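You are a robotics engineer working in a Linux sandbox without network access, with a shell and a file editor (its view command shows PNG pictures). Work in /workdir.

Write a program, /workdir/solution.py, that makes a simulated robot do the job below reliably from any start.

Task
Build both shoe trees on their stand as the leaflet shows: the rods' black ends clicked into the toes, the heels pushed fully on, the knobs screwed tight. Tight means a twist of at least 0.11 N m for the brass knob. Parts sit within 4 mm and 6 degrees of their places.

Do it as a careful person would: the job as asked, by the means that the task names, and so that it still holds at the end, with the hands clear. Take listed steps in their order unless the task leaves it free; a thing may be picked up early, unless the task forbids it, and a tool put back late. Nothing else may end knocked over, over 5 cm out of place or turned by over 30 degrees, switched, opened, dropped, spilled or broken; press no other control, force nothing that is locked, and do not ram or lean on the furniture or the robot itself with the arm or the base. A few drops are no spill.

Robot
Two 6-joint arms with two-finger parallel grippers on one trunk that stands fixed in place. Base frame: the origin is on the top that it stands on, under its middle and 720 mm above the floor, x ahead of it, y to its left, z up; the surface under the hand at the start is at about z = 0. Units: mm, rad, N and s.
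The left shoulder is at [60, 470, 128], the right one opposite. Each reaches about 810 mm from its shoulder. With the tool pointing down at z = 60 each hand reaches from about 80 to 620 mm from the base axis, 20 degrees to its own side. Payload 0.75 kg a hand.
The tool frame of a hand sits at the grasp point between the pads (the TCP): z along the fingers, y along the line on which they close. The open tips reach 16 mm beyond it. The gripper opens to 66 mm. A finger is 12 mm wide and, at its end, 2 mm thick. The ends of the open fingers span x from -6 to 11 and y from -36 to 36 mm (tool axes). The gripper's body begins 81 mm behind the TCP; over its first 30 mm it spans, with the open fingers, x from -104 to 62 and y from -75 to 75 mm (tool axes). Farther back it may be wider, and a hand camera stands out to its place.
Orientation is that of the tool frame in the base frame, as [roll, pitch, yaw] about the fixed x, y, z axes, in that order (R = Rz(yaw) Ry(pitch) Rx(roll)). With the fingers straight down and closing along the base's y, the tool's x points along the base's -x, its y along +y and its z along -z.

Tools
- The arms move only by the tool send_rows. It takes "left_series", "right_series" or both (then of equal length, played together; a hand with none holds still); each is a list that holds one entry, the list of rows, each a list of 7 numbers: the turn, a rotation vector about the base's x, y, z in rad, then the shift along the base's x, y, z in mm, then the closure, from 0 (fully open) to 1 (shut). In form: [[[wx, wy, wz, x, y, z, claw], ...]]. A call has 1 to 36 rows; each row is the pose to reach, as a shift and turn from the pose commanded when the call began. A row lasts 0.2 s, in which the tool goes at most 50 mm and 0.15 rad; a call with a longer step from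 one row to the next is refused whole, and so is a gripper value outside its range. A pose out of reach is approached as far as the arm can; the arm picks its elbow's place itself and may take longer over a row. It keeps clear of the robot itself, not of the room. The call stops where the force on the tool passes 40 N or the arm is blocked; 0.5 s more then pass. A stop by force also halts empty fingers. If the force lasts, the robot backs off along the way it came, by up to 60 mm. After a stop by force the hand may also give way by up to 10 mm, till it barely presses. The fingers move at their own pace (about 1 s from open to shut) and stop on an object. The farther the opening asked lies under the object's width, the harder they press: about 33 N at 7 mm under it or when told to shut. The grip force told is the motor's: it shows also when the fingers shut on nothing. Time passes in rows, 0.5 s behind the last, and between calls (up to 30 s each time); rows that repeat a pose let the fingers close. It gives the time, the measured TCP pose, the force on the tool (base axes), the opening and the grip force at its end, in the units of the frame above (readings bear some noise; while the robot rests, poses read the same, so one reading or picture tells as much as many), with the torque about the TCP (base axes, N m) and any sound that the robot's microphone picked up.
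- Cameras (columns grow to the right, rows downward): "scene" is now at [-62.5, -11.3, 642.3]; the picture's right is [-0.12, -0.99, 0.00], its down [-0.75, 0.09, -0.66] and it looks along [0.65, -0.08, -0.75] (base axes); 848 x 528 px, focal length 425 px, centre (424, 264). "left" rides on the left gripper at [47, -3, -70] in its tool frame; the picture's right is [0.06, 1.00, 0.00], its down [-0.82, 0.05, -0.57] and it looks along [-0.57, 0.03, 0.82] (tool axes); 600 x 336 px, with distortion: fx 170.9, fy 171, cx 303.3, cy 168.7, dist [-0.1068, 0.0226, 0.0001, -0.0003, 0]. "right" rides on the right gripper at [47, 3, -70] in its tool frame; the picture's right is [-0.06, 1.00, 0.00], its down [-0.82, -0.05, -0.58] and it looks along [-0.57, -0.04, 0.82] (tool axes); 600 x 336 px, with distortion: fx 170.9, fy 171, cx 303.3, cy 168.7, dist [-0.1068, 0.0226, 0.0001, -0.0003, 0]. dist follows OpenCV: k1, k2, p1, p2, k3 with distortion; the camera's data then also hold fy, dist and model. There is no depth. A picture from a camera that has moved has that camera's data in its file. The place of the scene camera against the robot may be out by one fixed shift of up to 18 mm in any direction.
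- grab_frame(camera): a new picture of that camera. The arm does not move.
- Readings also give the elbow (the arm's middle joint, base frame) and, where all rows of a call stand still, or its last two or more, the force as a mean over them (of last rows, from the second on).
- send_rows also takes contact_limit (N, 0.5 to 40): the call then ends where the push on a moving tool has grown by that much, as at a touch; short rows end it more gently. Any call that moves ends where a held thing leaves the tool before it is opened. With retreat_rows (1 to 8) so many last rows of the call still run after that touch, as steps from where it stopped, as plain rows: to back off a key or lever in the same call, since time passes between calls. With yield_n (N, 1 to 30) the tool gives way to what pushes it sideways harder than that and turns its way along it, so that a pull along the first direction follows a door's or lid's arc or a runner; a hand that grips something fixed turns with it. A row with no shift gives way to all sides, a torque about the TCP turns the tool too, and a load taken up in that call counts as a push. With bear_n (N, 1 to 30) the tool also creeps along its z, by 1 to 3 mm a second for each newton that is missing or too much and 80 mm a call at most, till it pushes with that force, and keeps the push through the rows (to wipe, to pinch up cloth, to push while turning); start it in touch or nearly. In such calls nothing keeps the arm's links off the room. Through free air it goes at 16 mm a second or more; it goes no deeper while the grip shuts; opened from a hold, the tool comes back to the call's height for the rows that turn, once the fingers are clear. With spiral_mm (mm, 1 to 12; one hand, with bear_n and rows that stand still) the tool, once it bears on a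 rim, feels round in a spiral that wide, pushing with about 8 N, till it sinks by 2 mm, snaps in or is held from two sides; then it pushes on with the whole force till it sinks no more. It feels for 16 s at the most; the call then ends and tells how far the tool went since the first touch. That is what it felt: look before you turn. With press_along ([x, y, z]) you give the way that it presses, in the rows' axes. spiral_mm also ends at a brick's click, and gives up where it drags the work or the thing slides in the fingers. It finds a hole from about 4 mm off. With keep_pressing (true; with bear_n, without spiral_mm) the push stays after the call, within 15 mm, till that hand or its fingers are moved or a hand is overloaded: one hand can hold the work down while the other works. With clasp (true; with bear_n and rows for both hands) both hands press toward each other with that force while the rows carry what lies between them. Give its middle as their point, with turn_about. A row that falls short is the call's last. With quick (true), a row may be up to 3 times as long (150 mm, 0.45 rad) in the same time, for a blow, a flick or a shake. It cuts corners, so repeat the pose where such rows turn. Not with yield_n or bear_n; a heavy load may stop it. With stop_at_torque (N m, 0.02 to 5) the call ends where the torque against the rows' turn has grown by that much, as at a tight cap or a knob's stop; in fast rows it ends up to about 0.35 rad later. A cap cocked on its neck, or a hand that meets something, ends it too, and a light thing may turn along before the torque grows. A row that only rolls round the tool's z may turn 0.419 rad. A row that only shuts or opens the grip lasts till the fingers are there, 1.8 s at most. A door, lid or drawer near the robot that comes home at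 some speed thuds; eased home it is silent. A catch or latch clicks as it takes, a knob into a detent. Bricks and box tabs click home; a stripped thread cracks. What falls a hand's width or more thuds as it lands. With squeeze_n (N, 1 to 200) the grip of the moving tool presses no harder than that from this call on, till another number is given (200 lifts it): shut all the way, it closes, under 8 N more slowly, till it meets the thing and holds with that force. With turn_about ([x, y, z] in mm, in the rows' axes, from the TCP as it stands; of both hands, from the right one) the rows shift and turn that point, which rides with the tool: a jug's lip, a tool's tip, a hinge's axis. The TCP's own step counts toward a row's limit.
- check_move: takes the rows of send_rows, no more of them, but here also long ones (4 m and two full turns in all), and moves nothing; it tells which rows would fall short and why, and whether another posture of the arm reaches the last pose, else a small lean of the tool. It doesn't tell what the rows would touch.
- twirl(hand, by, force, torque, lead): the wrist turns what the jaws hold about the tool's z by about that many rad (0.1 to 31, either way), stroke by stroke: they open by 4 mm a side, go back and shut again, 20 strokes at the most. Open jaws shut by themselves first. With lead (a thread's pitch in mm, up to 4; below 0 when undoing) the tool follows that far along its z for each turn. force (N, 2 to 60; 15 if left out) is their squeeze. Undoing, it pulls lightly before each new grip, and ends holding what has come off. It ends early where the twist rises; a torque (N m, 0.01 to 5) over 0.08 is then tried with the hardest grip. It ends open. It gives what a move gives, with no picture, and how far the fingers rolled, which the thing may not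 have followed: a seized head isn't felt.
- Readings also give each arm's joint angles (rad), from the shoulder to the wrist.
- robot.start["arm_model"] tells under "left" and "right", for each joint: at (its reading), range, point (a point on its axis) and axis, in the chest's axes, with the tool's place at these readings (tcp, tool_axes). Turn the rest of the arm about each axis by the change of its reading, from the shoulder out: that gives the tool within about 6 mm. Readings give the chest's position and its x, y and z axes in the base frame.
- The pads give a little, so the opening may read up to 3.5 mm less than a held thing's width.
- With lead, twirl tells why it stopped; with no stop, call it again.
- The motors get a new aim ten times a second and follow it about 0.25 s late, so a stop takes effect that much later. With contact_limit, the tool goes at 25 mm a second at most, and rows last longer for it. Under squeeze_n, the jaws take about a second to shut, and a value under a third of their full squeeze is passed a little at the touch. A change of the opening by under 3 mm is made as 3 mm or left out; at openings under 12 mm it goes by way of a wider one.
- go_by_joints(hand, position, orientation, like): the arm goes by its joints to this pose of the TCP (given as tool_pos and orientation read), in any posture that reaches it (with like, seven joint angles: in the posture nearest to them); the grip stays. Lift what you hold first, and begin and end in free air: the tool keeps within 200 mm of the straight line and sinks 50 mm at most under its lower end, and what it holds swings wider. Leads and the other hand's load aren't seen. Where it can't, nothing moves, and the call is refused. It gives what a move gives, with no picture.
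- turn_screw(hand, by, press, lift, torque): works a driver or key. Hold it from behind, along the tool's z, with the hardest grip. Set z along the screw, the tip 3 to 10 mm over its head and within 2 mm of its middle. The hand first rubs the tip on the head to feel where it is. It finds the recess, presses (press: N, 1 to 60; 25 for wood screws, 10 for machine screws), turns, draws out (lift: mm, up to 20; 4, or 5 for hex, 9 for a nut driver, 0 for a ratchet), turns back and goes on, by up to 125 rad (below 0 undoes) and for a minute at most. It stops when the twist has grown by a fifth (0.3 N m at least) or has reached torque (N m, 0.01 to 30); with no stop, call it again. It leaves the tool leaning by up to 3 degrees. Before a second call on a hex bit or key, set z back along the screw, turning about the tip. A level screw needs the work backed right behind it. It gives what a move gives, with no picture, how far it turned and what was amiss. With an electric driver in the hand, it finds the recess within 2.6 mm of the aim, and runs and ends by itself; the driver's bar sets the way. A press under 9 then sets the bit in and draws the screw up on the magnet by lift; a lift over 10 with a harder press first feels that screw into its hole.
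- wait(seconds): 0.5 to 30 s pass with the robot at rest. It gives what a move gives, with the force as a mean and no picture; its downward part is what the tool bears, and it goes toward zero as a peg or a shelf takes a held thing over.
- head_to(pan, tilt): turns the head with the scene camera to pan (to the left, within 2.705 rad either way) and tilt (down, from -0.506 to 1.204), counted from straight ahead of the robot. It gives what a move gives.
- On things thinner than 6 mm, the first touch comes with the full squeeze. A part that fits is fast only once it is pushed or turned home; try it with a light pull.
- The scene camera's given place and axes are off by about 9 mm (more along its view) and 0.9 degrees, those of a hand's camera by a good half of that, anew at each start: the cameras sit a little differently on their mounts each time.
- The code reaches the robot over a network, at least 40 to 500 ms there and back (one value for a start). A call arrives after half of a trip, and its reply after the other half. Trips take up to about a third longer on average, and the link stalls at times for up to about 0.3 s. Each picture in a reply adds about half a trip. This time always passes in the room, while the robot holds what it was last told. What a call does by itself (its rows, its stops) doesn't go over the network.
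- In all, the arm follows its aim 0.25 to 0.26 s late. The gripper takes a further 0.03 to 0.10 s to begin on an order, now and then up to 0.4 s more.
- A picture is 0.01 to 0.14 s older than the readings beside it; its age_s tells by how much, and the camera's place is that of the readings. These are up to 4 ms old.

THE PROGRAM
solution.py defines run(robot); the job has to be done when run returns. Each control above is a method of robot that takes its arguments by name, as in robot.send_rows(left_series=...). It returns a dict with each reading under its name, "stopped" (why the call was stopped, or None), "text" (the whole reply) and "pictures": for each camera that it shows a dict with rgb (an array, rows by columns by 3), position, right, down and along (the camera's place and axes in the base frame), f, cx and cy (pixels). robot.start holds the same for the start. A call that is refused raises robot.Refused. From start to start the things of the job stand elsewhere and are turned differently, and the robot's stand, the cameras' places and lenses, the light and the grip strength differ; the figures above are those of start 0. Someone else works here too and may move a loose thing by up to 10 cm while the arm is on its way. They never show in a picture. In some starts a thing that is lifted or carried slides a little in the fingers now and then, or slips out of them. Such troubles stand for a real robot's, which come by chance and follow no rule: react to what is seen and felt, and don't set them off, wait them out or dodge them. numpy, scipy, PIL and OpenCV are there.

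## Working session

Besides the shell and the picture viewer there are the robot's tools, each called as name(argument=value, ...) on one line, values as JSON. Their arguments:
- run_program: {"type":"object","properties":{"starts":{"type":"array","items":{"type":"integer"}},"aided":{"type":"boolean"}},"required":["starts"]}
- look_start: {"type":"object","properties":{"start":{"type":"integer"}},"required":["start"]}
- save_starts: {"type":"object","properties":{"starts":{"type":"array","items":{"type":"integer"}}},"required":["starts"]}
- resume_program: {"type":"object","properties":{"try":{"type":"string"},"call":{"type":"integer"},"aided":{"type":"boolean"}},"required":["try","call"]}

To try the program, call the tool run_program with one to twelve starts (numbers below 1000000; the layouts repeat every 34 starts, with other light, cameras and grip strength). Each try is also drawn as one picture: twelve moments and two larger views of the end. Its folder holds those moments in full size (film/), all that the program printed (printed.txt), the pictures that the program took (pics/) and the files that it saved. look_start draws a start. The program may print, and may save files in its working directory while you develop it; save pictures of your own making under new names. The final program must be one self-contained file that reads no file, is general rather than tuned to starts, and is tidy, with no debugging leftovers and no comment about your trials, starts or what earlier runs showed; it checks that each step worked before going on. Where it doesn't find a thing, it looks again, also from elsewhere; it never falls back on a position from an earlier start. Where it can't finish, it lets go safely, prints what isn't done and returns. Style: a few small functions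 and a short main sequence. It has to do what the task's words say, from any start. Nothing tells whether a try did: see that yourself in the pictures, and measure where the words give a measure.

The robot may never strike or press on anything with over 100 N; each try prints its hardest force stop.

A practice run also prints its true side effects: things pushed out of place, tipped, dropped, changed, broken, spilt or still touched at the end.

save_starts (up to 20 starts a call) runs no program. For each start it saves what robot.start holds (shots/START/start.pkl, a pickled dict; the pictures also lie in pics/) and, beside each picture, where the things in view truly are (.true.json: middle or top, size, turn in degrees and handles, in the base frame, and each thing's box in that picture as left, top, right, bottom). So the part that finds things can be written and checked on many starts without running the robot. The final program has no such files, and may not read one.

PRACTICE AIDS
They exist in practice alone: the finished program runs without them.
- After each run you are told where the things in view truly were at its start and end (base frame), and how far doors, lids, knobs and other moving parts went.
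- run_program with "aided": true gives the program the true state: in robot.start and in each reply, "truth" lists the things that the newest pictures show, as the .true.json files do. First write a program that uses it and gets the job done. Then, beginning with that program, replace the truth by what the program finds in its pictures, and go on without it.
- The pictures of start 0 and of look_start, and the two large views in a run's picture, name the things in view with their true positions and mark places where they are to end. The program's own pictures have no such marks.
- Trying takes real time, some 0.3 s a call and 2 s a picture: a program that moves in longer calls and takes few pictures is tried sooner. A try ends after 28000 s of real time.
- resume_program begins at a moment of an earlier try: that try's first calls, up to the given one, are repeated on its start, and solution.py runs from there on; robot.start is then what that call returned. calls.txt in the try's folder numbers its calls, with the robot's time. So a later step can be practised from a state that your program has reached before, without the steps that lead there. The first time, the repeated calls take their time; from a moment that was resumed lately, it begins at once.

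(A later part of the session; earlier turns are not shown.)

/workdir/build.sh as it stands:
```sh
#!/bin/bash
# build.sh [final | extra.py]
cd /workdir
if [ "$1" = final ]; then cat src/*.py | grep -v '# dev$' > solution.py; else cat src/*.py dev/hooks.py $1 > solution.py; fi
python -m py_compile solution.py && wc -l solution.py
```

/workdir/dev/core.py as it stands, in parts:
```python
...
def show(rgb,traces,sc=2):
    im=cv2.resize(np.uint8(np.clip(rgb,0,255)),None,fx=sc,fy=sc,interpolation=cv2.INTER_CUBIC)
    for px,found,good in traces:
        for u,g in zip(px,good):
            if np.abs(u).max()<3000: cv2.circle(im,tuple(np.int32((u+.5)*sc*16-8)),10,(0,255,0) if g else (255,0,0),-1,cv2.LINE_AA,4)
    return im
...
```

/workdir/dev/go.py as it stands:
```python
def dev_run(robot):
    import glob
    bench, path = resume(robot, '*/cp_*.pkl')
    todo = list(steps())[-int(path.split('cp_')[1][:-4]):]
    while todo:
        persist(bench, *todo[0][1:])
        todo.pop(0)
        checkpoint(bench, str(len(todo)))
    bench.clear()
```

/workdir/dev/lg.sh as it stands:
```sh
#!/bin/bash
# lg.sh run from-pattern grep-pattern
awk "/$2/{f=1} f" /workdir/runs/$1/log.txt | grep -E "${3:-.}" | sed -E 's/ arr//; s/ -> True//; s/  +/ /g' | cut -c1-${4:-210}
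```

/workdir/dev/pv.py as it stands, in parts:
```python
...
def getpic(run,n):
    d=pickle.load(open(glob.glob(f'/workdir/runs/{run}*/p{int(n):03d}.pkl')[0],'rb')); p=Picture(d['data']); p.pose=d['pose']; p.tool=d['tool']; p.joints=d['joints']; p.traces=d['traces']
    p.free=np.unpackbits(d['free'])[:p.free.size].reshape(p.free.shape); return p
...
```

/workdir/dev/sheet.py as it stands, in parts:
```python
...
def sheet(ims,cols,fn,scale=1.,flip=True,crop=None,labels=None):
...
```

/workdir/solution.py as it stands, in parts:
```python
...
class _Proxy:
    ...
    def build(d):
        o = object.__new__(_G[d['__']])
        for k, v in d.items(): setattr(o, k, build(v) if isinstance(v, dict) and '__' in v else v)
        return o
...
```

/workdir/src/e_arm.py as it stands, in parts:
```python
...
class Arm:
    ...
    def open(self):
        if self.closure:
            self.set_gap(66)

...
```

run_program(starts=[1,2,3,5,11,16,28,27], aided=true)

```text
start 1: the program ran to its end; ended at 2130 s after 983 calls; force stops 0; side effects: none; picture: runs/020_start1/film.png
truly, at the start (base frame, mm): cedar toe piece middle [288.0, 232.0, 35.0], turned -5.0 degrees; cedar heel piece middle [177.0, -384.0, 31.0], turned -105.0 degrees; cedar toe piece middle [402.0, 232.0, 35.0], turned 5.0 degrees; cedar heel piece middle [268.0, -422.0, 35.0], turned -90.0 degrees; steel rod middle [271.0, -267.0, 23.0], turned 0.0 degrees; steel rod middle [321.0, -267.0, 23.0], turned 0.0 degrees; brass knob middle [260.0, 334.0, 20.0], turned -172.0 degrees; steel rod middle [371.0, -267.0, 23.0], turned 0.0 degrees; steel rod middle [421.0, -267.0, 23.0], turned 0.0 degrees; brass knob middle [440.0, 338.0, 20.0], turned -80.0 degrees; leaflet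 middle [619.0, -410.0, 133.0], turned -90.0 degrees; shoe tree stand middle [345.0, -25.0, 29.0], turned -90.0 degrees; grey work board middle [345.0, -25.0, 12.0], turned -90.0 degrees; leaflet middle [609.0, 354.0, 133.0], turned -88.0 degrees
truly, at the end (base frame, mm): cedar toe piece middle [292.0, 48.0, 52.0], turned 0.0 degrees; cedar heel piece middle [293.0, -107.0, 58.0], turned -91.0 degrees; cedar toe piece middle [392.0, 48.0, 52.0], turned 0.0 degrees; cedar heel piece middle [392.0, -107.0, 58.0], turned -91.0 degrees; steel rod middle [307.0, -47.0, 46.0], turned 0.0 degrees; steel rod middle [277.0, -47.0, 46.0], turned 0.0 degrees; brass knob middle [392.0, -107.0, 87.0], turned 37.0 degrees; steel rod middle [407.0, -46.0, 46.0], turned 0.0 degrees; steel rod middle [377.0, -46.0, 46.0], turned 0.0 degrees; brass knob middle [293.0, -107.0, 87.0], turned 23.0 degrees; shoe tree stand middle [342.0, -25.0, 29.0], turned -90.0 degrees; grey work board middle [342.0, -25.0, 12.0], turned -90.0 degrees; leaflet middle [609.0, 354.0, 133.0], turned -88.0 degrees; leaflet middle [619.0, -410.0, 133.0], turned -90.0 degrees
Both shoe trees are built.

start 2: the program ran to its end; ended at 2427 s after 1084 calls; force stops 0; side effects: none; picture: runs/020_start2/film.png
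truly, at the start (base frame, mm): cedar toe piece middle [288.0, 232.0, 35.0], turned -5.0 degrees; cedar heel piece middle [182.0, -284.0, 31.0], turned -129.0 degrees; cedar toe piece middle [402.0, 232.0, 35.0], turned 5.0 degrees; cedar heel piece middle [211.0, -467.0, 31.0], turned -89.0 degrees; steel rod middle [271.0, -267.0, 23.0], turned 0.0 degrees; steel rod middle [321.0, -267.0, 23.0], turned 0.0 degrees; brass knob middle [383.0, 345.0, 20.0], turned -8.0 degrees; steel rod middle [371.0, -267.0, 23.0], turned 0.0 degrees; steel rod middle [421.0, -267.0, 23.0], turned 0.0 degrees; brass knob middle [339.0, 371.0, 20.0], turned -21.0 degrees; shoe tree stand middle [345.0, -25.0, 29.0], turned -90.0 degrees; grey work board middle [345.0, -25.0, 12.0], turned -90.0 degrees; leaflet middle [605.0, 295.0, 133.0], turned -90.0 degrees; yellow football shirt middle [627.0, -15.0, 35.0], its own corners (two of the hem, then the upper outer ends) [[546.0, -11.0, 2.0], [622.0, 8.0, 1.0], [643.0, -113.0, 1.0], [566.0, 58.0, 3.0]], the middle of its top edge [719.0, -68.0, 2.0], 17% lying open; leaflet middle [619.0, -410.0, 133.0], turned -90.0 degrees
truly, at the end (base frame, mm): cedar toe piece middle [291.0, 48.0, 52.0], turned 0.0 degrees; cedar heel piece middle [389.0, -110.0, 58.0], turned -93.0 degrees; cedar toe piece middle [390.0, 47.0, 52.0], turned 0.0 degrees; cedar heel piece middle [289.0, -108.0, 58.0], turned -92.0 degrees; steel rod middle [305.0, -47.0, 46.0], turned 0.0 degrees; steel rod middle [275.0, -47.0, 46.0], turned 0.0 degrees; brass knob middle [289.0, -108.0, 87.0], turned -145.0 degrees; steel rod middle [405.0, -47.0, 46.0], turned 0.0 degrees; steel rod middle [375.0, -48.0, 46.0], turned 0.0 degrees; brass knob middle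 [389.0, -110.0, 87.0], turned -172.0 degrees; shoe tree stand middle [340.0, -25.0, 29.0], turned -90.0 degrees; grey work board middle [341.0, -25.0, 12.0], turned -90.0 degrees; leaflet middle [605.0, 295.0, 133.0], turned -90.0 degrees; leaflet middle [619.0, -410.0, 133.0], turned -90.0 degrees
Both shoe trees are built.

start 3: the program ran to its end; ended at 1229 s after 550 calls; force stops 0; side effects: none; picture: runs/020_start3/film.png
truly, at the start (base frame, mm): cedar toe piece middle [288.0, 232.0, 35.0], turned -5.0 degrees; cedar heel piece middle [329.0, -439.0, 35.0], turned -34.0 degrees; cedar toe piece middle [402.0, 232.0, 35.0], turned 5.0 degrees; cedar heel piece middle [190.0, -315.0, 34.0], turned -52.0 degrees; steel rod middle [271.0, -267.0, 23.0], turned 0.0 degrees; steel rod middle [321.0, -267.0, 23.0], turned 0.0 degrees; brass knob middle [452.0, 384.0, 20.0], turned 151.0 degrees; steel rod middle [371.0, -267.0, 23.0], turned 0.0 degrees; steel rod middle [421.0, -267.0, 23.0], turned 0.0 degrees; brass knob middle [472.0, 192.0, 20.0], turned 44.0 degrees; shoe tree stand middle [345.0, -25.0, 29.0], turned -90.0 degrees; grey work board middle [345.0, -25.0, 12.0], turned -90.0 degrees; yellow football shirt middle [627.0, -15.0, 35.0], its own corners (two of the hem, then the upper outer ends) [[546.0, -11.0, 2.0], [622.0, 8.0, 1.0], [643.0, -113.0, 1.0], [566.0, 58.0, 3.0]], the middle of its top edge [719.0, -68.0, 2.0], 17% lying open; leaflet middle [615.0, 344.0, 133.0], turned -88.0 degrees
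truly, at the end (base frame, mm): cedar toe piece middle [290.0, 45.0, 52.0], turned 1.0 degrees; cedar heel piece middle [328.0, -441.0, 35.0], turned -34.0 degrees; cedar toe piece middle [390.0, 44.0, 52.0], turned 0.0 degrees; cedar heel piece middle [187.0, -316.0, 33.0], turned -52.0 degrees; steel rod middle [268.0, -269.0, 23.0], turned 0.0 degrees; steel rod middle [318.0, -269.0, 23.0], turned 0.0 degrees; brass knob middle [449.0, 382.0, 20.0], turned 151.0 degrees; steel rod middle [368.0, -297.0, 23.0], turned -1.0 degrees; steel rod middle [418.0, -298.0, 23.0], turned -1.0 degrees; brass knob middle [469.0, 190.0, 20.0], turned 44.0 degrees; shoe tree stand middle [341.0, -28.0, 29.0], turned -90.0 degrees; grey work board middle [342.0, -27.0, 12.0], turned -90.0 degrees; leaflet middle [615.0, 344.0, 133.0], turned -88.0 degrees; leaflet middle [619.0, -410.0, 133.0], turned -90.0 degrees
Gave up: the rod was missed. Not done: clicking the first rod into the far toe, clicking the second rod into the far toe, clicking the first rod into the near toe, clicking the second rod into the near toe, pushing the far heel on, pushing the near heel on, starting the far knob, tightening the far knob, starting the near knob, tightening the near knob, checking the far tree, checking the near tree

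start 5: the program ran to its end; ended at 2015 s after 818 calls; force stops 0; side effects: none; picture: runs/020_start5/film.png
truly, at the start (base frame, mm): cedar toe piece middle [288.0, 282.0, 35.0], turned -5.0 degrees; cedar heel piece middle [213.0, -298.0, 35.0], turned 92.0 degrees; cedar toe piece middle [402.0, 282.0, 35.0], turned 5.0 degrees; cedar heel piece middle [348.0, -443.0, 26.0], turned 151.0 degrees; steel rod middle [271.0, -217.0, 23.0], turned 0.0 degrees; steel rod middle [321.0, -217.0, 23.0], turned 0.0 degrees; brass knob middle [186.0, 332.0, 11.0], turned -88.0 degrees; steel rod middle [371.0, -217.0, 23.0], turned 0.0 degrees; steel rod middle [421.0, -217.0, 23.0], turned 0.0 degrees; brass knob middle [468.0, 415.0, 20.0], turned -33.0 degrees; shoe tree stand middle [345.0, 25.0, 29.0], turned -90.0 degrees; grey work board middle [345.0, 25.0, 12.0], turned -90.0 degrees; yellow football shirt middle [627.0, 35.0, 35.0], its own corners (two of the hem, then the upper outer ends) [[546.0, 39.0, 2.0], [622.0, 58.0, 1.0], [643.0, -63.0, 1.0], [566.0, 108.0, 3.0]], the middle of its top edge [719.0, -18.0, 2.0], 17% lying open; leaflet middle [616.0, 398.0, 133.0], turned -90.0 degrees; leaflet middle [619.0, -360.0, 133.0], turned -90.0 degrees
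truly, at the end (base frame, mm): cedar toe piece middle [289.0, 95.0, 52.0], turned 2.0 degrees; cedar heel piece middle [418.0, -62.0, 58.0], turned -73.0 degrees; cedar toe piece middle [373.0, 85.0, 62.0], turned 17.0 degrees; cedar heel piece middle [293.0, -59.0, 58.0], turned -88.0 degrees; steel rod middle [306.0, 1.0, 46.0], turned 2.0 degrees; steel rod middle [276.0, 0.0, 46.0], turned 2.0 degrees; brass knob middle [418.0, -62.0, 90.0], turned 0.0 degrees; steel rod middle [415.0, 0.0, 49.0], turned 16.0 degrees; steel rod middle [386.0, -9.0, 49.0], turned 16.0 degrees; brass knob middle [463.0, 414.0, 20.0], turned -33.0 degrees; shoe tree stand middle [339.0, 23.0, 29.0], turned -90.0 degrees; grey work board middle [340.0, 24.0, 12.0], turned -90.0 degrees; leaflet middle [619.0, -360.0, 133.0], turned -90.0 degrees; leaflet middle [616.0, 398.0, 133.0], turned -90.0 degrees
Gave up: the heel is not seen on the stand. Not done: tightening the far knob, starting the near knob, tightening the near knob, checking the far tree, checking the near tree

start 11: the program ran to its end; ended at 2333 s after 1108 calls; force stops 0; side effects: none; picture: runs/020_start11/film.png
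truly, at the start (base frame, mm): cedar toe piece middle [288.0, 232.0, 35.0], turned -5.0 degrees; cedar heel piece middle [401.0, -408.0, 35.0], turned -177.0 degrees; cedar toe piece middle [402.0, 232.0, 35.0], turned 5.0 degrees; cedar heel piece middle [208.0, -490.0, 26.0], turned -2.0 degrees; steel rod middle [271.0, -267.0, 23.0], turned 0.0 degrees; steel rod middle [321.0, -267.0, 23.0], turned 0.0 degrees; brass knob middle [240.0, 348.0, 20.0], turned -19.0 degrees; steel rod middle [371.0, -267.0, 23.0], turned 0.0 degrees; steel rod middle [421.0, -267.0, 23.0], turned 0.0 degrees; brass knob middle [505.0, 176.0, 11.0], turned 94.0 degrees; shoe tree stand middle [345.0, -25.0, 29.0], turned -90.0 degrees; grey work board middle [345.0, -25.0, 12.0], turned -90.0 degrees; yellow football shirt middle [627.0, -15.0, 35.0], its own corners (two of the hem, then the upper outer ends) [[546.0, -11.0, 2.0], [622.0, 8.0, 1.0], [643.0, -113.0, 1.0], [566.0, 58.0, 3.0]], the middle of its top edge [719.0, -68.0, 2.0], 17% lying open; leaflet middle [619.0, 360.0, 133.0], turned -90.0 degrees; leaflet middle [619.0, -410.0, 133.0], turned -90.0 degrees
truly, at the end (base frame, mm): cedar toe piece middle [292.0, 47.0, 52.0], turned 0.0 degrees; cedar heel piece middle [392.0, -108.0, 58.0], turned -93.0 degrees; cedar toe piece middle [392.0, 47.0, 52.0], turned 0.0 degrees; cedar heel piece middle [291.0, -112.0, 58.0], turned -93.0 degrees; steel rod middle [307.0, -47.0, 46.0], turned 0.0 degrees; steel rod middle [277.0, -47.0, 46.0], turned 0.0 degrees; brass knob middle [392.0, -108.0, 87.0], turned -176.0 degrees; steel rod middle [408.0, -47.0, 46.0], turned 0.0 degrees; steel rod middle [378.0, -47.0, 46.0], turned 0.0 degrees; brass knob middle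 [291.0, -112.0, 87.0], turned 170.0 degrees; shoe tree stand middle [341.0, -26.0, 29.0], turned -90.0 degrees; grey work board middle [342.0, -26.0, 12.0], turned -90.0 degrees; leaflet middle [619.0, 360.0, 133.0], turned -90.0 degrees; leaflet middle [619.0, -410.0, 133.0], turned -90.0 degrees
Both shoe trees are built.

start 16: the program ran to its end; ended at 2198 s after 1020 calls; force stops 0; side effects: none; picture: runs/020_start16/film.png
truly, at the start (base frame, mm): cedar toe piece middle [288.0, 232.0, 35.0], turned -5.0 degrees; cedar heel piece middle [181.0, -321.0, 31.0], turned 141.0 degrees; cedar toe piece middle [402.0, 232.0, 35.0], turned 5.0 degrees; cedar heel piece middle [374.0, -465.0, 31.0], turned -14.0 degrees; steel rod middle [271.0, -267.0, 23.0], turned 0.0 degrees; steel rod middle [321.0, -267.0, 23.0], turned 0.0 degrees; brass knob middle [317.0, 409.0, 11.0], turned -39.0 degrees; steel rod middle [371.0, -267.0, 23.0], turned 0.0 degrees; steel rod middle [421.0, -267.0, 23.0], turned 0.0 degrees; brass knob middle [264.0, 453.0, 11.0], turned 19.0 degrees; shoe tree stand middle [345.0, -25.0, 29.0], turned -90.0 degrees; grey work board middle [345.0, -25.0, 12.0], turned -90.0 degrees; yellow football shirt middle [627.0, -15.0, 35.0], its own corners (two of the hem, then the upper outer ends) [[546.0, -11.0, 2.0], [622.0, 8.0, 1.0], [643.0, -113.0, 1.0], [566.0, 58.0, 3.0]], the middle of its top edge [719.0, -68.0, 2.0], 17% lying open; leaflet middle [615.0, 323.0, 133.0], turned -91.0 degrees
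truly, at the end (base frame, mm): cedar toe piece middle [292.0, 48.0, 52.0], turned 0.0 degrees; cedar heel piece middle [392.0, -107.0, 58.0], turned -91.0 degrees; cedar toe piece middle [392.0, 48.0, 52.0], turned 0.0 degrees; cedar heel piece middle [291.0, -107.0, 58.0], turned -91.0 degrees; steel rod middle [276.0, -47.0, 46.0], turned 0.0 degrees; steel rod middle [306.0, -47.0, 46.0], turned 0.0 degrees; brass knob middle [392.0, -107.0, 87.0], turned 162.0 degrees; steel rod middle [407.0, -47.0, 46.0], turned 0.0 degrees; steel rod middle [377.0, -47.0, 46.0], turned 0.0 degrees; brass knob middle [291.0, -107.0, 87.0], turned -163.0 degrees; shoe tree stand middle [342.0, -26.0, 29.0], turned -90.0 degrees; grey work board middle [342.0, -25.0, 12.0], turned -90.0 degrees; leaflet middle [615.0, 323.0, 133.0], turned -91.0 degrees; leaflet middle [619.0, -410.0, 133.0], turned -90.0 degrees
Both shoe trees are built.

start 28: the program ran to its end; ended at 1242 s after 550 calls; force stops 0; side effects: none; picture: runs/020_start28/film.png
truly, at the start (base frame, mm): cedar toe piece middle [288.0, 282.0, 35.0], turned -5.0 degrees; cedar heel piece middle [290.0, -368.0, 35.0], turned 164.0 degrees; cedar toe piece middle [402.0, 282.0, 35.0], turned 5.0 degrees; cedar heel piece middle [176.0, -227.0, 31.0], turned 92.0 degrees; steel rod middle [271.0, -217.0, 23.0], turned 0.0 degrees; steel rod middle [321.0, -217.0, 23.0], turned 0.0 degrees; brass knob middle [241.0, 481.0, 11.0], turned 13.0 degrees; steel rod middle [371.0, -217.0, 23.0], turned 0.0 degrees; steel rod middle [421.0, -217.0, 23.0], turned 0.0 degrees; brass knob middle [211.0, 327.0, 20.0], turned 65.0 degrees; shoe tree stand middle [345.0, 25.0, 29.0], turned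 -90.0 degrees; grey work board middle [345.0, 25.0, 12.0], turned -90.0 degrees; yellow football shirt middle [627.0, 35.0, 35.0], its own corners (two of the hem, then the upper outer ends) [[546.0, 39.0, 2.0], [622.0, 58.0, 1.0], [643.0, -63.0, 1.0], [566.0, 108.0, 3.0]], the middle of its top edge [719.0, -18.0, 2.0], 17% lying open; leaflet middle [619.0, -360.0, 133.0], turned -90.0 degrees; leaflet middle [616.0, 380.0, 133.0], turned -90.0 degrees
truly, at the end (base frame, mm): cedar toe piece middle [290.0, 95.0, 52.0], turned 0.0 degrees; cedar heel piece middle [287.0, -370.0, 35.0], turned 164.0 degrees; cedar toe piece middle [389.0, 94.0, 52.0], turned 0.0 degrees; cedar heel piece middle [173.0, -228.0, 31.0], turned 90.0 degrees; steel rod middle [267.0, -219.0, 23.0], turned 0.0 degrees; steel rod middle [317.0, -219.0, 23.0], turned 0.0 degrees; brass knob middle [241.0, 481.0, 11.0], turned 13.0 degrees; steel rod middle [367.0, -249.0, 23.0], turned -1.0 degrees; steel rod middle [405.0, -1.0, 46.0], turned 0.0 degrees; brass knob middle [208.0, 325.0, 20.0], turned 65.0 degrees; shoe tree stand middle [340.0, 22.0, 29.0], turned -90.0 degrees; grey work board middle [341.0, 23.0, 12.0], turned -90.0 degrees; leaflet middle [619.0, -360.0, 133.0], turned -90.0 degrees; leaflet middle [616.0, 380.0, 133.0], turned -90.0 degrees
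Gave up: the rod was missed. Not done: clicking the second rod into the far toe, clicking the first rod into the near toe, clicking the second rod into the near toe, pushing the far heel on, pushing the near heel on, starting the far knob, tightening the far knob, starting the near knob, tightening the near knob, checking the far tree, checking the near tree

start 27: the program ran to its end; ended at 2189 s after 954 calls; force stops 0; side effects: none; picture: runs/020_start27/film.png
truly, at the start (base frame, mm): cedar toe piece middle [288.0, 232.0, 35.0], turned -5.0 degrees; cedar heel piece middle [275.0, -430.0, 35.0], turned -84.0 degrees; cedar toe piece middle [402.0, 232.0, 35.0], turned 5.0 degrees; cedar heel piece middle [173.0, -311.0, 30.0], turned -126.0 degrees; steel rod middle [271.0, -267.0, 23.0], turned 0.0 degrees; steel rod middle [321.0, -267.0, 23.0], turned 0.0 degrees; brass knob middle [484.0, 357.0, 20.0], turned -138.0 degrees; steel rod middle [371.0, -267.0, 23.0], turned 0.0 degrees; steel rod middle [421.0, -267.0, 23.0], turned 0.0 degrees; brass knob middle [502.0, 90.0, 11.0], turned 161.0 degrees; shoe tree stand middle [345.0, -25.0, 29.0], turned -90.0 degrees; grey work board middle [345.0, -25.0, 12.0], turned -90.0 degrees; yellow football shirt middle [627.0, -15.0, 35.0], its own corners (two of the hem, then the upper outer ends) [[546.0, -11.0, 2.0], [622.0, 8.0, 1.0], [643.0, -113.0, 1.0], [566.0, 58.0, 3.0]], the middle of its top edge [719.0, -68.0, 2.0], 17% lying open; leaflet middle [619.0, 360.0, 133.0], turned -90.0 degrees; leaflet middle [619.0, -410.0, 133.0], turned -90.0 degrees
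truly, at the end (base frame, mm): cedar toe piece middle [291.0, 48.0, 52.0], turned 1.0 degrees; cedar heel piece middle [292.0, -109.0, 58.0], turned -92.0 degrees; cedar toe piece middle [392.0, 48.0, 52.0], turned 0.0 degrees; cedar heel piece middle [391.0, -108.0, 58.0], turned -93.0 degrees; steel rod middle [307.0, -47.0, 46.0], turned 1.0 degrees; steel rod middle [277.0, -47.0, 46.0], turned 1.0 degrees; brass knob middle [292.0, -109.0, 87.0], turned -157.0 degrees; steel rod middle [406.0, -47.0, 46.0], turned 0.0 degrees; steel rod middle [376.0, -47.0, 46.0], turned 0.0 degrees; brass knob middle [391.0, -108.0, 87.0], turned 41.0 degrees; shoe tree stand middle [341.0, -26.0, 29.0], turned -90.0 degrees; grey work board middle [342.0, -25.0, 12.0], turned -90.0 degrees; leaflet middle [619.0, 360.0, 133.0], turned -90.0 degrees; leaflet middle [619.0, -410.0, 133.0], turned -90.0 degrees
Both shoe trees are built.
```

```bash
cd /workdir; cp solution.py dev/sol_020.py
for s in 1 2 3 5 11 16 27 28; do echo "== $s"; grep -E "MISHAP|STOP" runs/020_start$s/log.txt | grep -v "torque grew" | sed -E 's/ +/ /g' | cut -c1-130 | head -12; done
```

```text
== 1
371 792s MISHAP the heel did not go onto the rods
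== 2
331 707s MISHAP the rod did not click into the toe
== 3
233 485s MISHAP the rod did not click into the toe
360 752s MISHAP the rod did not click into the toe
407 864s MISHAP the rod was missed
439 949s MISHAP the rod is no longer where it was
477 1043s MISHAP the rod was missed
503 1113s MISHAP there is no room to take the rod
543 1201s MISHAP the rod was missed
== 5
105 278s # send_rows {} STOP stopped in row 8 (left hand): the held thing left the tool; the commanded pose is now the measured on
105 278s MISHAP the left hand was stopped on its way
232 542s MISHAP the rod did not click into the toe
778 1916s MISHAP the knob is not on its stud
787 1940s MISHAP the heel is not seen on the stand
793 1954s MISHAP the heel is not seen on the stand
799 1967s MISHAP the heel is not seen on the stand
805 1981s MISHAP the heel is not seen on the stand
811 1995s MISHAP the heel is not seen on the stand
817 2009s MISHAP the heel is not seen on the stand
== 11
368 729s MISHAP the rod is no longer where it was
== 16
== 27
77 214s MISHAP the toe did not sink into its recess
== 28
228 469s MISHAP the rod did not click into the toe
326 674s MISHAP the rod was missed
365 768s MISHAP the rod was missed
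402 860s MISHAP the rod was missed
440 952s MISHAP the rod was missed
471 1035s MISHAP the rod is no longer where it was
508 1126s MISHAP the rod was missed
544 1215s MISHAP the rod was missed
```

```bash
cd /workdir; dev/lg.sh 020_start3 "> insert_rod" "" 170 | grep -vE "move|set_gap right [0-9]" | head -40
```

```text
121 261s > insert_rod 50 15
121 261s > press 50
121 261s > clear 
122 265s clear -> None
125 270s anchor <0.3 -0.1 0.0 | h0.0 z(0.0 -0.0 +)> -> None
126 272s set_gap left 0 -> gap 0.00 N 16.40
132 291s press -> None
135 295s fit_part pic42 SeatedToe <50.0 13.0 26.6 | h-0.0 z(0.0 0.0 +)> -> Fit(0.85 n82 <49.1 13.9 26.5 | h0.0 z(0.0 0.0 +)> [-1. 0.9 -0.1 -0. 0. 0. ])
135 295s fit_part pic42 SeatedToe <50.0 17.0 26.6 | h-0.0 z(0.0 0.0 +)> -> Fit(0.85 n82 <49.1 14.0 26.5 | h0.0 z(0.0 -0.0 +)> [-1. -3. -0.1 0. 0. 0. ])
135 295s > find [right] Rod [50 -200 0]
136 295s sightings pic43 Rod -> [<26.3 -204.0 23.0 | h3.0 z(0.0 0.0 +)> <-74.0 -204.0 23.0 | h-0.0 z(0.0 0.0 +)> <-24.0 -204.0 23.0 | h-0.0 z(0.0 0.0 +)> <76.3 -204.0 23.
136 295s > examine right Rod <26.3 -204.0 23.0 | h3.0 z(0.0 0.0 +)>
140 307s sightings pic44 Rod -> [<72.3 -206.0 23.0 | h3.0 z(0.0 0.0 +)> <24.0 -204.0 23.0 | h-0.0 z(0.0 0.0 +)>]
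140 307s best Fit(0.86 n74 <24.9 -203.6 22.9 | h0.1 z(-0.0 0.0 +)> [-0.3 1.2 -0.1 -0. -0. -0.6])
140 307s fit_part pic44 Rod <24.9 -203.6 22.9 | h0.1 z(-0.0 0.0 +)> -> Fit(0.83 n75 <24.9 -203.6 22.7 | h0.1 z(-0.0 0.0 +)> [ 0. -0. -0.1 -0. -0. -0. ])
140 307s recognise pic44 Rod <24.0 -204.0 23.0 | h-0.0 z(0.0 0.0 +)> -> <24.9 -203.6 22.9 | h0.1 z(-0.0 0.0 +)>
140 307s sightings pic44 Heel -> [<-20.5 -434.4 0.0 | h-0.0 z(0.0 0.0 +)>]
140 307s sightings pic44 Knob -> []
140 307s examine -> <24.9 -203.6 22.9 | h0.1 z(-0.0 0.0 +)>
140 307s find -> [right <24.9 -203.6 22.9 | h0.1 z(-0.0 0.0 +)>]
141 307s choose right Rod <24.9 -203.6 22.9 | h0.1 z(-0.0 0.0 +)> [<0.0 -49.2 8.5 | h90.0 z(0.0 15.0 -)> <-0.0 -50.4 13.0 | h90.0 z(0.0 15.0 -)>] [<24.9 -203.6 22.9 | h0.
141 307s > take right Rod <24.9 -203.6 22.9 | h0.1 z(-0.0 0.0 +)> <0.0 -49.2 8.5 | h90.0 z(0.0 15.0 -)>
145 320s fit_part pic45 Rod <24.9 -203.6 22.9 | h0.1 z(-0.0 0.0 +)> -> Fit(0.69 n51 <25.9 -202.9 22.8 | h0.3 z(0.0 -0.0 +)> [ 1.2 0.7 -0.1 0. 0. 0.3])
147 322s fit_part pic46 Rod <24.9 -203.6 22.9 | h0.1 z(-0.0 0.0 +)> -> Fit(0.56 n40 <25.8 -202.5 22.9 | h0.7 z(0.0 -0.0 +)> [ 1.4 1.1 -0. 0. 0. 0.6])
149 325s settle right <24.9 -252.8 31.4 | h90.1 z(-0.0 15.0 -)> 1.20 err [ 0.5 -0.7 0.4 -0.2 -0.1 -0.1] F [-10.9 -6.2 2.9] gap 28.20
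150 327s take -> 
153 334s tip Fit(0.75 n21 <-45.1 0.1 20.1 | h89.9 z(-14.1 0.0 -)> [ 0. -0. -0. -0. -0.7 -0.1]) [-0.1 -0. 0.8]
156 338s tip Fit(0.75 n21 <-45.0 -0.7 20.5 | h90.6 z(-14.5 -0.1 -)> [-0. -0.2 0. 0. 0.4 0.7]) [ 1. 0. -0.5]
156 338s mouth Fit(1.00 n16 <63.6 13.9 47.4 | h0.0 z(-25.0 0.0 +)> [-0.4 -0. 0.6 -0. -0. -0. ])
156 338s TRUTH rod true [ 65. -73. 46.] mine-true [-0.1 0. 0.1] yaw 0.00 tilt 89 stand [344.0, -25.0, 29.0] -90.00 <65.2 -35.0 46.0 | h-0.5 z(-24.7 0.3 +)>
158 342s tip at [-0.8 -5.3 -1.4]
159 344s TIP [0 0 0] [-0.3 4.9 0. ] [-10.20 -14.60 0.30]
160 345s TIP [0 0 0] [-0.4 10. -0.3] [-10.10 -14.00 -1.20]
161 347s before 8 [-0.6 20. -0.2] [-9.00 -14.20 0.40]
162 349s before 12 [-0.2 20.9 -0.2] [-9.30 -21.10 -1.60]
163 350s before 15 [ 0.9 22. -0.2] [-10.70 -27.90 -1.20]
164 352s before 18 [ 1.1 24.5 0.4] [-6.80 -22.80 0.50]
165 354s before 21 [ 1.6 29.2 1.6] [-10.80 -32.00 -2.60]
168 360s tip Fit(0.84 n21 <-43.8 0.8 24.8 | h89.0 z(-19.7 0.3 -)> [-0.1 0.2 -0.1 -0. -3.8 -1.5]) [-2. -0.3 -6.3]
171 364s tip Fit(0.96 n24 <-43.8 0.0 24.7 | h89.8 z(-19.7 0.1 -)> [-0. -0.2 0. 0. -0. 0.8]) [1.1 0. 0. ]
```

```bash
cd /workdir; for s in 1 2 3 5 11 16 27 28; do echo "== $s $(grep -m1 'set_gap left 0 ' runs/020_start$s/log.txt | grep -oE 'gap [0-9.]+ N.*') $(grep -m1 'set_gap right 0 ' runs/020_start$s/log.txt | grep -oE 'gap [0-9.]+ N.*')"; python - runs/020_start$s/log.txt <<'E'
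import sys,re
out=''
for l in open(sys.argv[1]):
    if '> insert_rod' in l: out+='\n'+l.split('insert_rod')[1].strip()+': '
    m=re.search(r'before (\d+) \[(.*?)\] \[(.*?)\]',l)
    if m: out+=('| ' if m[1]=='8' else '')+'%.0f '%float(m[2].split()[1])
    if 'snap' in l: out+='SNAP '
    m=re.search(r'TIP \[.*?\] \[(.*?)\]',l)
    if m and float(m[1].split()[1])<2.5: out+='miss '
print(out.strip())
E
done
```

```text
== 1 gap 61.80 N 25.80 gap 8.60 N 25.70
50 15: | 20 21 21 SNAP 23 
50 -15: | 20 20 21 SNAP 23 
-50 15: | 20 21 22 SNAP 24 
-50 -15: | 20 20 SNAP 21
== 2 gap 62.60 N 30.10 gap 8.40 N 30.60
50 15: miss miss miss miss | 20 21 SNAP 22 
50 -15: | 19 20 SNAP 22 
-50 15: miss miss miss miss miss miss 
-50 15: miss miss miss miss | 21 21 SNAP 23 
-50 -15: miss | 20 21 SNAP 23
== 3 gap 62.70 N 23.60 gap 8.60 N 24.10
50 15: | 20 21 22 24 29 | 19 24 28 | 10 10 11 13 17 24 33 | 19 27 | 20 27 | 21 29 
50 15: | 21 22 24 28 | 20 27 29 | 9 10 11 14 21 32 | 22 31 | 22 30 | 22 30 
50 15: 
50 15: 
50 15: 
50 15: 
50 15:
== 5 gap 62.80 N 28.70 gap 8.40 N 28.90
50 15: miss miss miss miss miss miss 
50 15: miss | 20 20 21 SNAP 22 
50 -15: | 19 19 20 SNAP 23 
-50 15: | 20 22 SNAP 24 
-50 -15: | 21 22 22 SNAP 25
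== 11 gap 62.70 N 32.40 gap 8.60 N 32.80
50 15: miss miss miss miss | 21 21 SNAP 23 
50 -15: miss miss miss miss | 19 19 SNAP 21 
-50 15: miss miss miss | 20 21 22 SNAP 23 
-50 -15: 
-50 -15: | 20 21 SNAP 22
== 16 gap 62.60 N 21.90 gap 8.80 N 22.10
50 15: miss miss miss | 20 21 SNAP 22 
50 -15: | 18 19 SNAP 20 
-50 15: miss | 20 20 SNAP 22 
-50 -15: | 19 20 SNAP 21
== 27 gap 61.80 N 32.70 gap 8.40 N 33.00
50 15: miss miss | 18 21 SNAP 22 
50 -15: miss miss | 20 21 SNAP 23 
-50 15: miss | 21 22 SNAP 23 
-50 -15: miss | 21 21 SNAP 22
== 28 gap 62.60 N 23.70 gap 8.50 N 23.70
50 15: miss | 19 20 22 24 31 | 12 12 12 14 21 30 | 22 29 | 22 29 | 22 29 
50 15: miss | 20 20 22 24 SNAP 28 
50 -15: 
50 -15: 
50 -15: 
50 -15: 
50 -15: 
50 -15: 
50 -15:
```

```bash
cd /workdir; for s in 2 5 11; do echo "== $s"; dev/lg.sh 020_start$s "> insert_rod" "insert_rod|mouth|TRUTH rod|tip |TIP" 200 | sed -E 's/^[0-9]+ [0-9]+s //; s/<[^>]*>//g; s/yaw.*//; s/\[-?[0-9]+\.[0-9]0 .*//' | awk '/insert_rod/{n++} n<=1' | tr '\n' ' ' | sed 's/TIP/\n  TIP/g' | sed -E 's/Fit\(([0-9.]+) n[0-9]+ +\[[^]]*\]\) \[/(\1)[/g; s/ +/ /g' | cut -c1-330; echo; done
```

```text
== 2
> insert_rod 50 15 tip (1.00)[ 0.7 0. -0.2] tip (0.81)[ 0.1 -0. -0. ] mouth Fit(1.00 n16 [-0.9 -0. 0.2 -0. -0. -0. ]) TRUTH rod true [ 63. -71. 47.] mine-true [-0.8 3.2 0.3] tip at [-0.9 -5.5 -0.6] 
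 TIP [0 0 0] [ 0.1 0.6 -3.3] tip (0.71)[-1.4 -0.1 2.7] tip (0.85)[ 1. 0. -0.2] mouth Fit(1.00 n16 [-1.2 -0. 0.1 -0. -0. -0. ]) TRUTH rod true [ 65. -72. 46.] mine-true [-1.2 3.6 0.6] tip at [-1.2 -5.2 0.7] 
 TIP [0 0 0] [-0. 0.6 -3.2] tip (0.86)[-1.3 -0.1 2.4] tip (0.93)[ 1.1 0. -0.1] mouth Fit(1.00 n16 [-1.2 -0. 0.3 -0. -0. -0. ]) TRUTH rod true [ 64. -72. 46.] mine-true [-0.7 3.6 0.8] tip at [-0.5 -5.8 -0.2] 
 TIP [0. 0. 1.2] [-0.4 0.7 -3.7] tip (0.72)[-0.5 -0.1 2.9] tip (0.83)[ 1.2 0. -0.2] mouth Fit(1.00 n16 [-1.6 -0. 0.1 -0. -0. -0. ]) TRUTH rod true [ 64. -73. 47.] mine-true [-0.5 4.2 0.2] tip at [-0.3 -6.2 -0.5] 
 TIP [ 0. 0. -1.2] [ 0.6 0.5 -2.8] tip (0.80)[-1.2 -0.1 1.4] tip (0.80)[ 1.3 0. -0.3] mouth Fit(1.00 n16 [-1.6 -0. 0.3 -0. -0. -0. ]) TRUTH rod true [ 64. -73. 46.] mine-true [-0.8 3.9 0.9] tip at [ 0.3 -5.7 -0.3] 
 TIP [1.2 0. 0. ] [ 0.3 4.7 -1.5] 
 TIP [1.2 0. 0. ] [ 0.3 10.4 -1.5] 

== 5
> insert_rod 50 15 tip (0.78)[ 1.6 -0.2 -5.1] tip (0.63)[ 0.7 -0. 1.8] mouth Fit(1.00 n16 [-0.3 -0. -0. -0. 0. -0. ]) TRUTH rod true [ 63. -72. 47.] mine-true [ 0.2 -2.6 -1.6] tip at [-0.3 -6. -1.4] 
 TIP [0 0 0] [ 0.7 0.3 -3.5] tip (0.93)[-1.2 -0.2 3.6] tip (0.59)[ 0.6 -0. -0.5] mouth Fit(1.00 n16 [-0.4 -0. -0.1 -0. 0. -0. ]) TRUTH rod true [ 63. -72. 48.] mine-true [ 0.2 -2.3 -1.7] tip at [-0.4 -6.3 -0.7] 
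 TIP [0 0 0] [ 1.1 0.3 -3.7] tip (0.84)[ 1. -0.3 -6.9] tip (0.84)[0.3 0. 0.5] mouth Fit(0.62 n10 [-0.2 0. 0.2 0. -0. -0. ]) TRUTH rod true [ 61. -73. 48.] mine-true [ 1.9 -1.9 -2.7] tip at [ 0.3 -6.3 -0.5] 
 TIP [0. 0. 1.2] [ 0.2 0.8 -3.3] tip (0.81)[-0.7 -0. 2.8] tip (0.85)[ 0.3 -0. -0.1] mouth Fit(0.88 n14 [-0.4 -0. 0.2 0. 0. -0. ]) TRUTH rod true [ 62. -72. 48.] mine-true [ 1.8 -1.8 -2.3] tip at [ 0.2 -6. -0.4] 
 TIP [ 0. 0. -1.2] [ 0.6 0.7 -2.1] tip (0.84)[-1.4 -0.4 8. ] tip (0.82)[-1.1 0. 1.1] mouth Fit(1.00 n16 [-0.7 -0. 0. -0. 0. -0. ]) TRUTH rod true [ 63. -72. 46.] mine-true [-0. -2.5 -1. ] tip at [ 0.2 -5.6 0.6] 
 TIP [1.2 0. 0. ] [ 0.9 0.4 -2.6] tip (0.97)[-0.3 -0.2 5.8] tip (0.72)[ 0.3 -0.1 -2.3] mouth Fit(1.00 n16 [-0.6 -0. -0.1 -0. 0. -0. ]) TRUTH rod true [ 63. -72. 46.] mine-true [ 0.3 -2.1 -1.1] tip at [-0.8 -6.8 -0.6] 
 TIP [-1.2 0. 0. ] [-1. 0.1 -2.8] 

== 11
> insert_rod 50 15 tip (0.67)[ 1.1 0. -0.3] tip (0.89)[ 0.5 0. -0. ] mouth Fit(1.00 n16 [-1. -0. 0.2 -0. -0. -0. ]) TRUTH rod true [ 62. -71. 46.] mine-true [0.7 4.6 1.1] tip at [ 0.4 -5.3 -0. ] 
 TIP [0 0 0] [ 1.1 0.4 -3.2] tip (0.89)[-0.6 0. 2. ] tip (0.86)[0.2 0. 0. ] mouth Fit(1.00 n16 [-1.6 -0. 0.4 -0. -0. -0. ]) TRUTH rod true [ 64. -73. 45.] mine-true [-0.5 4.1 1.1] tip at [-0.2 -6.6 -0.3] 
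 TIP [0 0 0] [ 0.2 0.5 -2.3] tip (0.85)[-0.2 0. 1.2] tip (0.89)[ 0. 0. -0.] mouth Fit(1.00 n16 [-1.3 -0. 0.3 -0. -0. -0. ]) TRUTH rod true [ 64. -72. 46.] mine-true [-0.4 4.7 0.8] tip at [-0.7 -7.2 -0.4] 
 TIP [0. 0. 1.2] [ 0.1 0.9 -3.6] tip (0.78)[-0. 0. -1.6] tip (0.89)[0. 0. 1.] mouth Fit(1.00 n16 [-1. -0. 0.5 -0. -0. -0. ]) TRUTH rod true [ 64. -72. 45.] mine-true [-1. 4.8 1.9] tip at [-0.9 -6.1 -0.4] 
 TIP [ 0. 0. -1.2] [ 0.8 1. -2.4] tip (0.78)[-0.8 0.1 0.5] tip (0.85)[0. 0. 0.1] mouth Fit(1.00 n16 [-1. 0. 0.4 -0. -0. -0. ]) TRUTH rod true [ 65. -72. 45.] mine-true [-1.2 4.3 1.9] tip at [-1.2 -7.6 -1. ] 
 TIP [1.2 0. 0. ] [ 0.6 3.6 -1.6] 
 TIP [1.2 0. 0. ] [ 0.6 10.4 -1.6] 
```

```bash
cd /workdir; for s in 1 2 3 5 11 16 27 28; do echo "== $s"; dev/lg.sh 020_start$s "> insert_rod" "anchor|SeatedToe|TRUTH rod" 300 | head -4 | sed -E 's/^[0-9]+ [0-9]+s //; s/fit_part (pic[0-9]+) SeatedToe <[^>]*> -> /\1 /; s/ z\([^)]*\)//g; s/> \[[^]]*\]//; s/yaw.*stand/stand/; s/-> None//' | tr '\n' ' '; echo; done; dev/lg.sh 020_start2 "> insert_rod" "move|TIP|look|pic" 200 | sed -n 4,26p | sed -E 's/ z\([^)]*\)//g' | cut -c1-170
```

```text
== 1
anchor <0.4 0.5 0.1 | h0.0>  pic42 Fit(0.84 n82 <50.4 13.4 26.7 | h-0.0) pic42 Fit(0.83 n81 <50.4 13.5 26.6 | h-0.0) TRUTH rod true [ 66. -73. 47.] mine-true [0.6 1. 0.3] stand [344.0, -25.0, 29.0] -90.00 <66.7 -34.0 47.4 | h-0.2> 
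== 2
anchor <-0.0 -2.9 0.1 | h-0.0>  pic42 Fit(0.78 n76 <49.6 17.1 26.6 | h0.1) pic42 Fit(0.77 n75 <49.6 17.2 26.6 | h0.1) TRUTH rod true [ 63. -71. 47.] mine-true [-0.8 3.2 0.3] stand [344.0, -25.0, 29.0] -90.00 <61.9 -29.8 47.4 | h0.4> 
== 3
anchor <0.3 -0.1 0.0 | h0.0>  pic42 Fit(0.85 n82 <49.1 13.9 26.5 | h0.0) pic42 Fit(0.85 n82 <49.1 14.0 26.5 | h0.0) TRUTH rod true [ 65. -73. 46.] mine-true [-0.1 0. 0.1] stand [344.0, -25.0, 29.0] -90.00 <65.2 -35.0 46.0 | h-0.5> 
== 5
anchor <-0.1 -0.1 0.0 | h0.0>  pic48 Fit(0.87 n85 <48.6 13.4 26.5 | h-0.0) pic48 Fit(0.87 n85 <48.6 13.5 26.4 | h0.0) TRUTH rod true [ 63. -72. 47.] mine-true [ 0.2 -2.6 -1.6] stand [344.0, 24.0, 29.0] -90.00 <62.8 -36.6 46.2 | h0.6> 
== 11
anchor <0.1 -2.3 0.1 | h-0.0>  pic42 Fit(0.78 n76 <50.0 17.2 26.7 | h0.4) pic42 Fit(0.78 n76 <50.0 17.3 26.7 | h0.4) TRUTH rod true [ 62. -71. 46.] mine-true [0.7 4.6 1.1] stand [345.0, -25.0, 29.0] -90.00 <62.3 -28.4 47.2 | h0.6> 
== 16
anchor <0.5 0.3 -0.0 | h0.0>  pic42 Fit(0.83 n81 <50.5 13.9 26.6 | h0.2) pic42 Fit(0.85 n83 <50.5 14.0 26.5 | h0.2) TRUTH rod true [ 64. -71. 46.] mine-true [0.1 1.2 0.4] stand [345.0, -25.0, 29.0] -90.00 <64.4 -31.8 46.5 | h-0.4> 
== 27
anchor <0.1 -0.0 0.1 | h-0.0>  pic51 Fit(0.83 n81 <49.1 14.0 26.6 | h0.5) pic51 Fit(0.83 n81 <49.2 14.1 26.5 | h0.5) TRUTH rod true [ 63. -70. 47.] mine-true [-0.7 -1.4 -2.1] stand [344.0, -25.0, 29.0] -90.00 <61.9 -33.4 45.0 | h0.7> 
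== 28
anchor <-0.2 0.1 0.0 | h0.1>  pic42 Fit(0.82 n80 <49.3 14.4 26.7 | h0.3) pic42 Fit(0.82 n80 <49.3 14.5 26.6 | h0.3) TRUTH rod true [ 62. -71. 46.] mine-true [-0.2 -0.3 0.2] stand [345.0, 24.0, 29.0] -90.00 <61.6 -33.3 45.9 | h0.3> 
129 305s move left <50.0 107.7 96.6 | h-90.0> -> None err [-1.4 2.1 -2. 0.6 0.3 0.3] F [2.2 0.5 5.2] gap 0.00
130 307s move left <50.0 103.7 82.6 | h-90.0> 8 -> None err [ 0.1 1.6 -0.6 0.4 0.3 0.1] F [-9.7 8.9 3. ] gap 0.00
133 314s move right <47.5 -8.9 100.0 | h90.0> -> None err [-0.9 -1. -0.1 -0.2 0.1 0.1] F [-10.1 -11.7 0.7] gap 66.10
134 315s move right <47.5 -8.9 79.1 | h90.0> -> None err [-0.6 -1.8 -1.2 -0.5 0.2 0.1] F [1.3 2.7 6.8] gap 66.10
135 315s fit_part pic42 SeatedToe <50.0 13.0 26.6 | h-0.0> -> Fit(0.78 n76 <49.6 17.1 26.6 | h0.1> [-0.4 4.1 0. -0. 0. 0.1])
135 315s fit_part pic42 SeatedToe <50.0 17.0 26.6 | h-0.0> -> Fit(0.77 n75 <49.6 17.2 26.6 | h0.1> [-0.4 0.2 0. 0. 0. 0.1])
136 315s sightings pic43 Rod -> [<26.3 -204.0 23.0 | h3.0> <-24.0 -204.0 23.0 | h-0.0> <76.3 -204.0 23.0 | h3.0> <-74.0 -204.0 23.0 | h-0.0> <163.0 
138 322s move right <45.6 -10.1 125.0 | h90.0> -> None err [-1. 0.7 -0.8 0. -0.3 -0.3] F [ 1.2 0.2 -7.2] gap 66.10
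139 328s move right <56.2 -246.8 123.5 | h3.0> -> None err [-0.3 -0.8 1.3 0.1 -0.7 0.3] F [12.6 9.3 -1.2] gap 66.10
140 328s sightings pic44 Rod -> [<74.0 -202.0 23.0 | h-0.0> <26.0 -200.0 23.0 | h-0.0> <-20.0 -200.0 23.0 | h-0.0>]
140 328s fit_part pic44 Rod <26.5 -200.7 22.9 | h-0.0> -> Fit(0.93 n84 <26.6 -200.7 22.7 | h0.0> [ 0. -0. -0.1 -0. -0. 0. ])
140 328s recognise pic44 Rod <26.0 -200.0 23.0 | h-0.0> -> <26.5 -200.7 22.9 | h-0.0>
140 328s sightings pic44 Heel -> []
140 328s sightings pic44 Knob -> []
143 340s move right <26.5 -264.1 125.0 | h90.0> -> None err [ 0.6 -0.9 1.7 -0.1 0.6 -0.5] F [13.2 5.7 1.2] gap 28.00
144 341s move right <26.5 -264.1 84.5 | h90.0> -> None err [-1.3 -0.8 1.9 -0.1 0.3 0.2] F [ 2.1 -0.5 5.9] gap 28.00
145 341s fit_part pic45 Rod <26.5 -200.7 22.9 | h-0.0> -> Fit(0.65 n49 <26.1 -199.0 22.8 | h0.4> [-0.1 1.6 -0. -0. 0. 0.4])
146 344s move right <26.5 -256.0 54.6 | h90.0> 10 -> None err [-1.1 -0.4 0.5 0. -0.3 0.3] F [ 1.2 -0.3 6.7] gap 28.00
147 344s fit_part pic46 Rod <26.5 -200.7 22.9 | h-0.0> -> Fit(0.58 n40 <26.3 -198.7 22.8 | h0.2> [-0. 1.9 -0. -0. 0. 0.2])
148 346s move right <26.5 -252.4 41.1 | h90.0> 10 -> None err [-1.1 -1.1 0.3 -0.2 -0.2 0.2] F [2.2 0.9 6.9] gap 28.00
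149 348s move right <26.5 -249.8 31.4 | h90.0> 10 -> None err [-0.6 -0.6 -0.2 0. 0. 0.1] F [-0.8 -1.7 4.7] gap 28.00
151 352s move right <25.5 -249.5 67.0 | h90.0> -> None err [ 1. 0.2 -1.2 0.1 0.3 -0.1] F [ 0.9 0.2 -9.5] gap 8.40
152 358s move right <61.6 -93.8 71.6 | h90.1> -> None err [-3.4 3.2 -0.1 0.6 0.6 1. ] F [-7.2 -9.5 1. ] gap 8.40
```

```bash
cd /workdir/dev; cat > t29.py <<'E'
import sys; from pv import *
ims=[];lab=[]
for a in sys.argv[1:]:
    if '_start' in a: run=a; continue
    p=getpic(run,a); rgb=255*(np.clip(p.rgb,0,255)/255)**.6
    c=np.int32(np.median(p.traces[-1][0],0)); sc=8
    for tr in ([],p.traces[-2:]):
        ims.append(show(rgb,tr,sc)[(c[1]-14)*sc:(c[1]+46)*sc,(c[0]-17)*sc:(c[0]+17)*sc]); lab.append(a)
sheet(ims,6,'/workdir/v/a.png',flip=False,labels=lab)
E
python t29.py 020_start2 48 51 020_start11 48 020_start1 48 020_start3 48 020_start5 54
```

```text
(no output)
```

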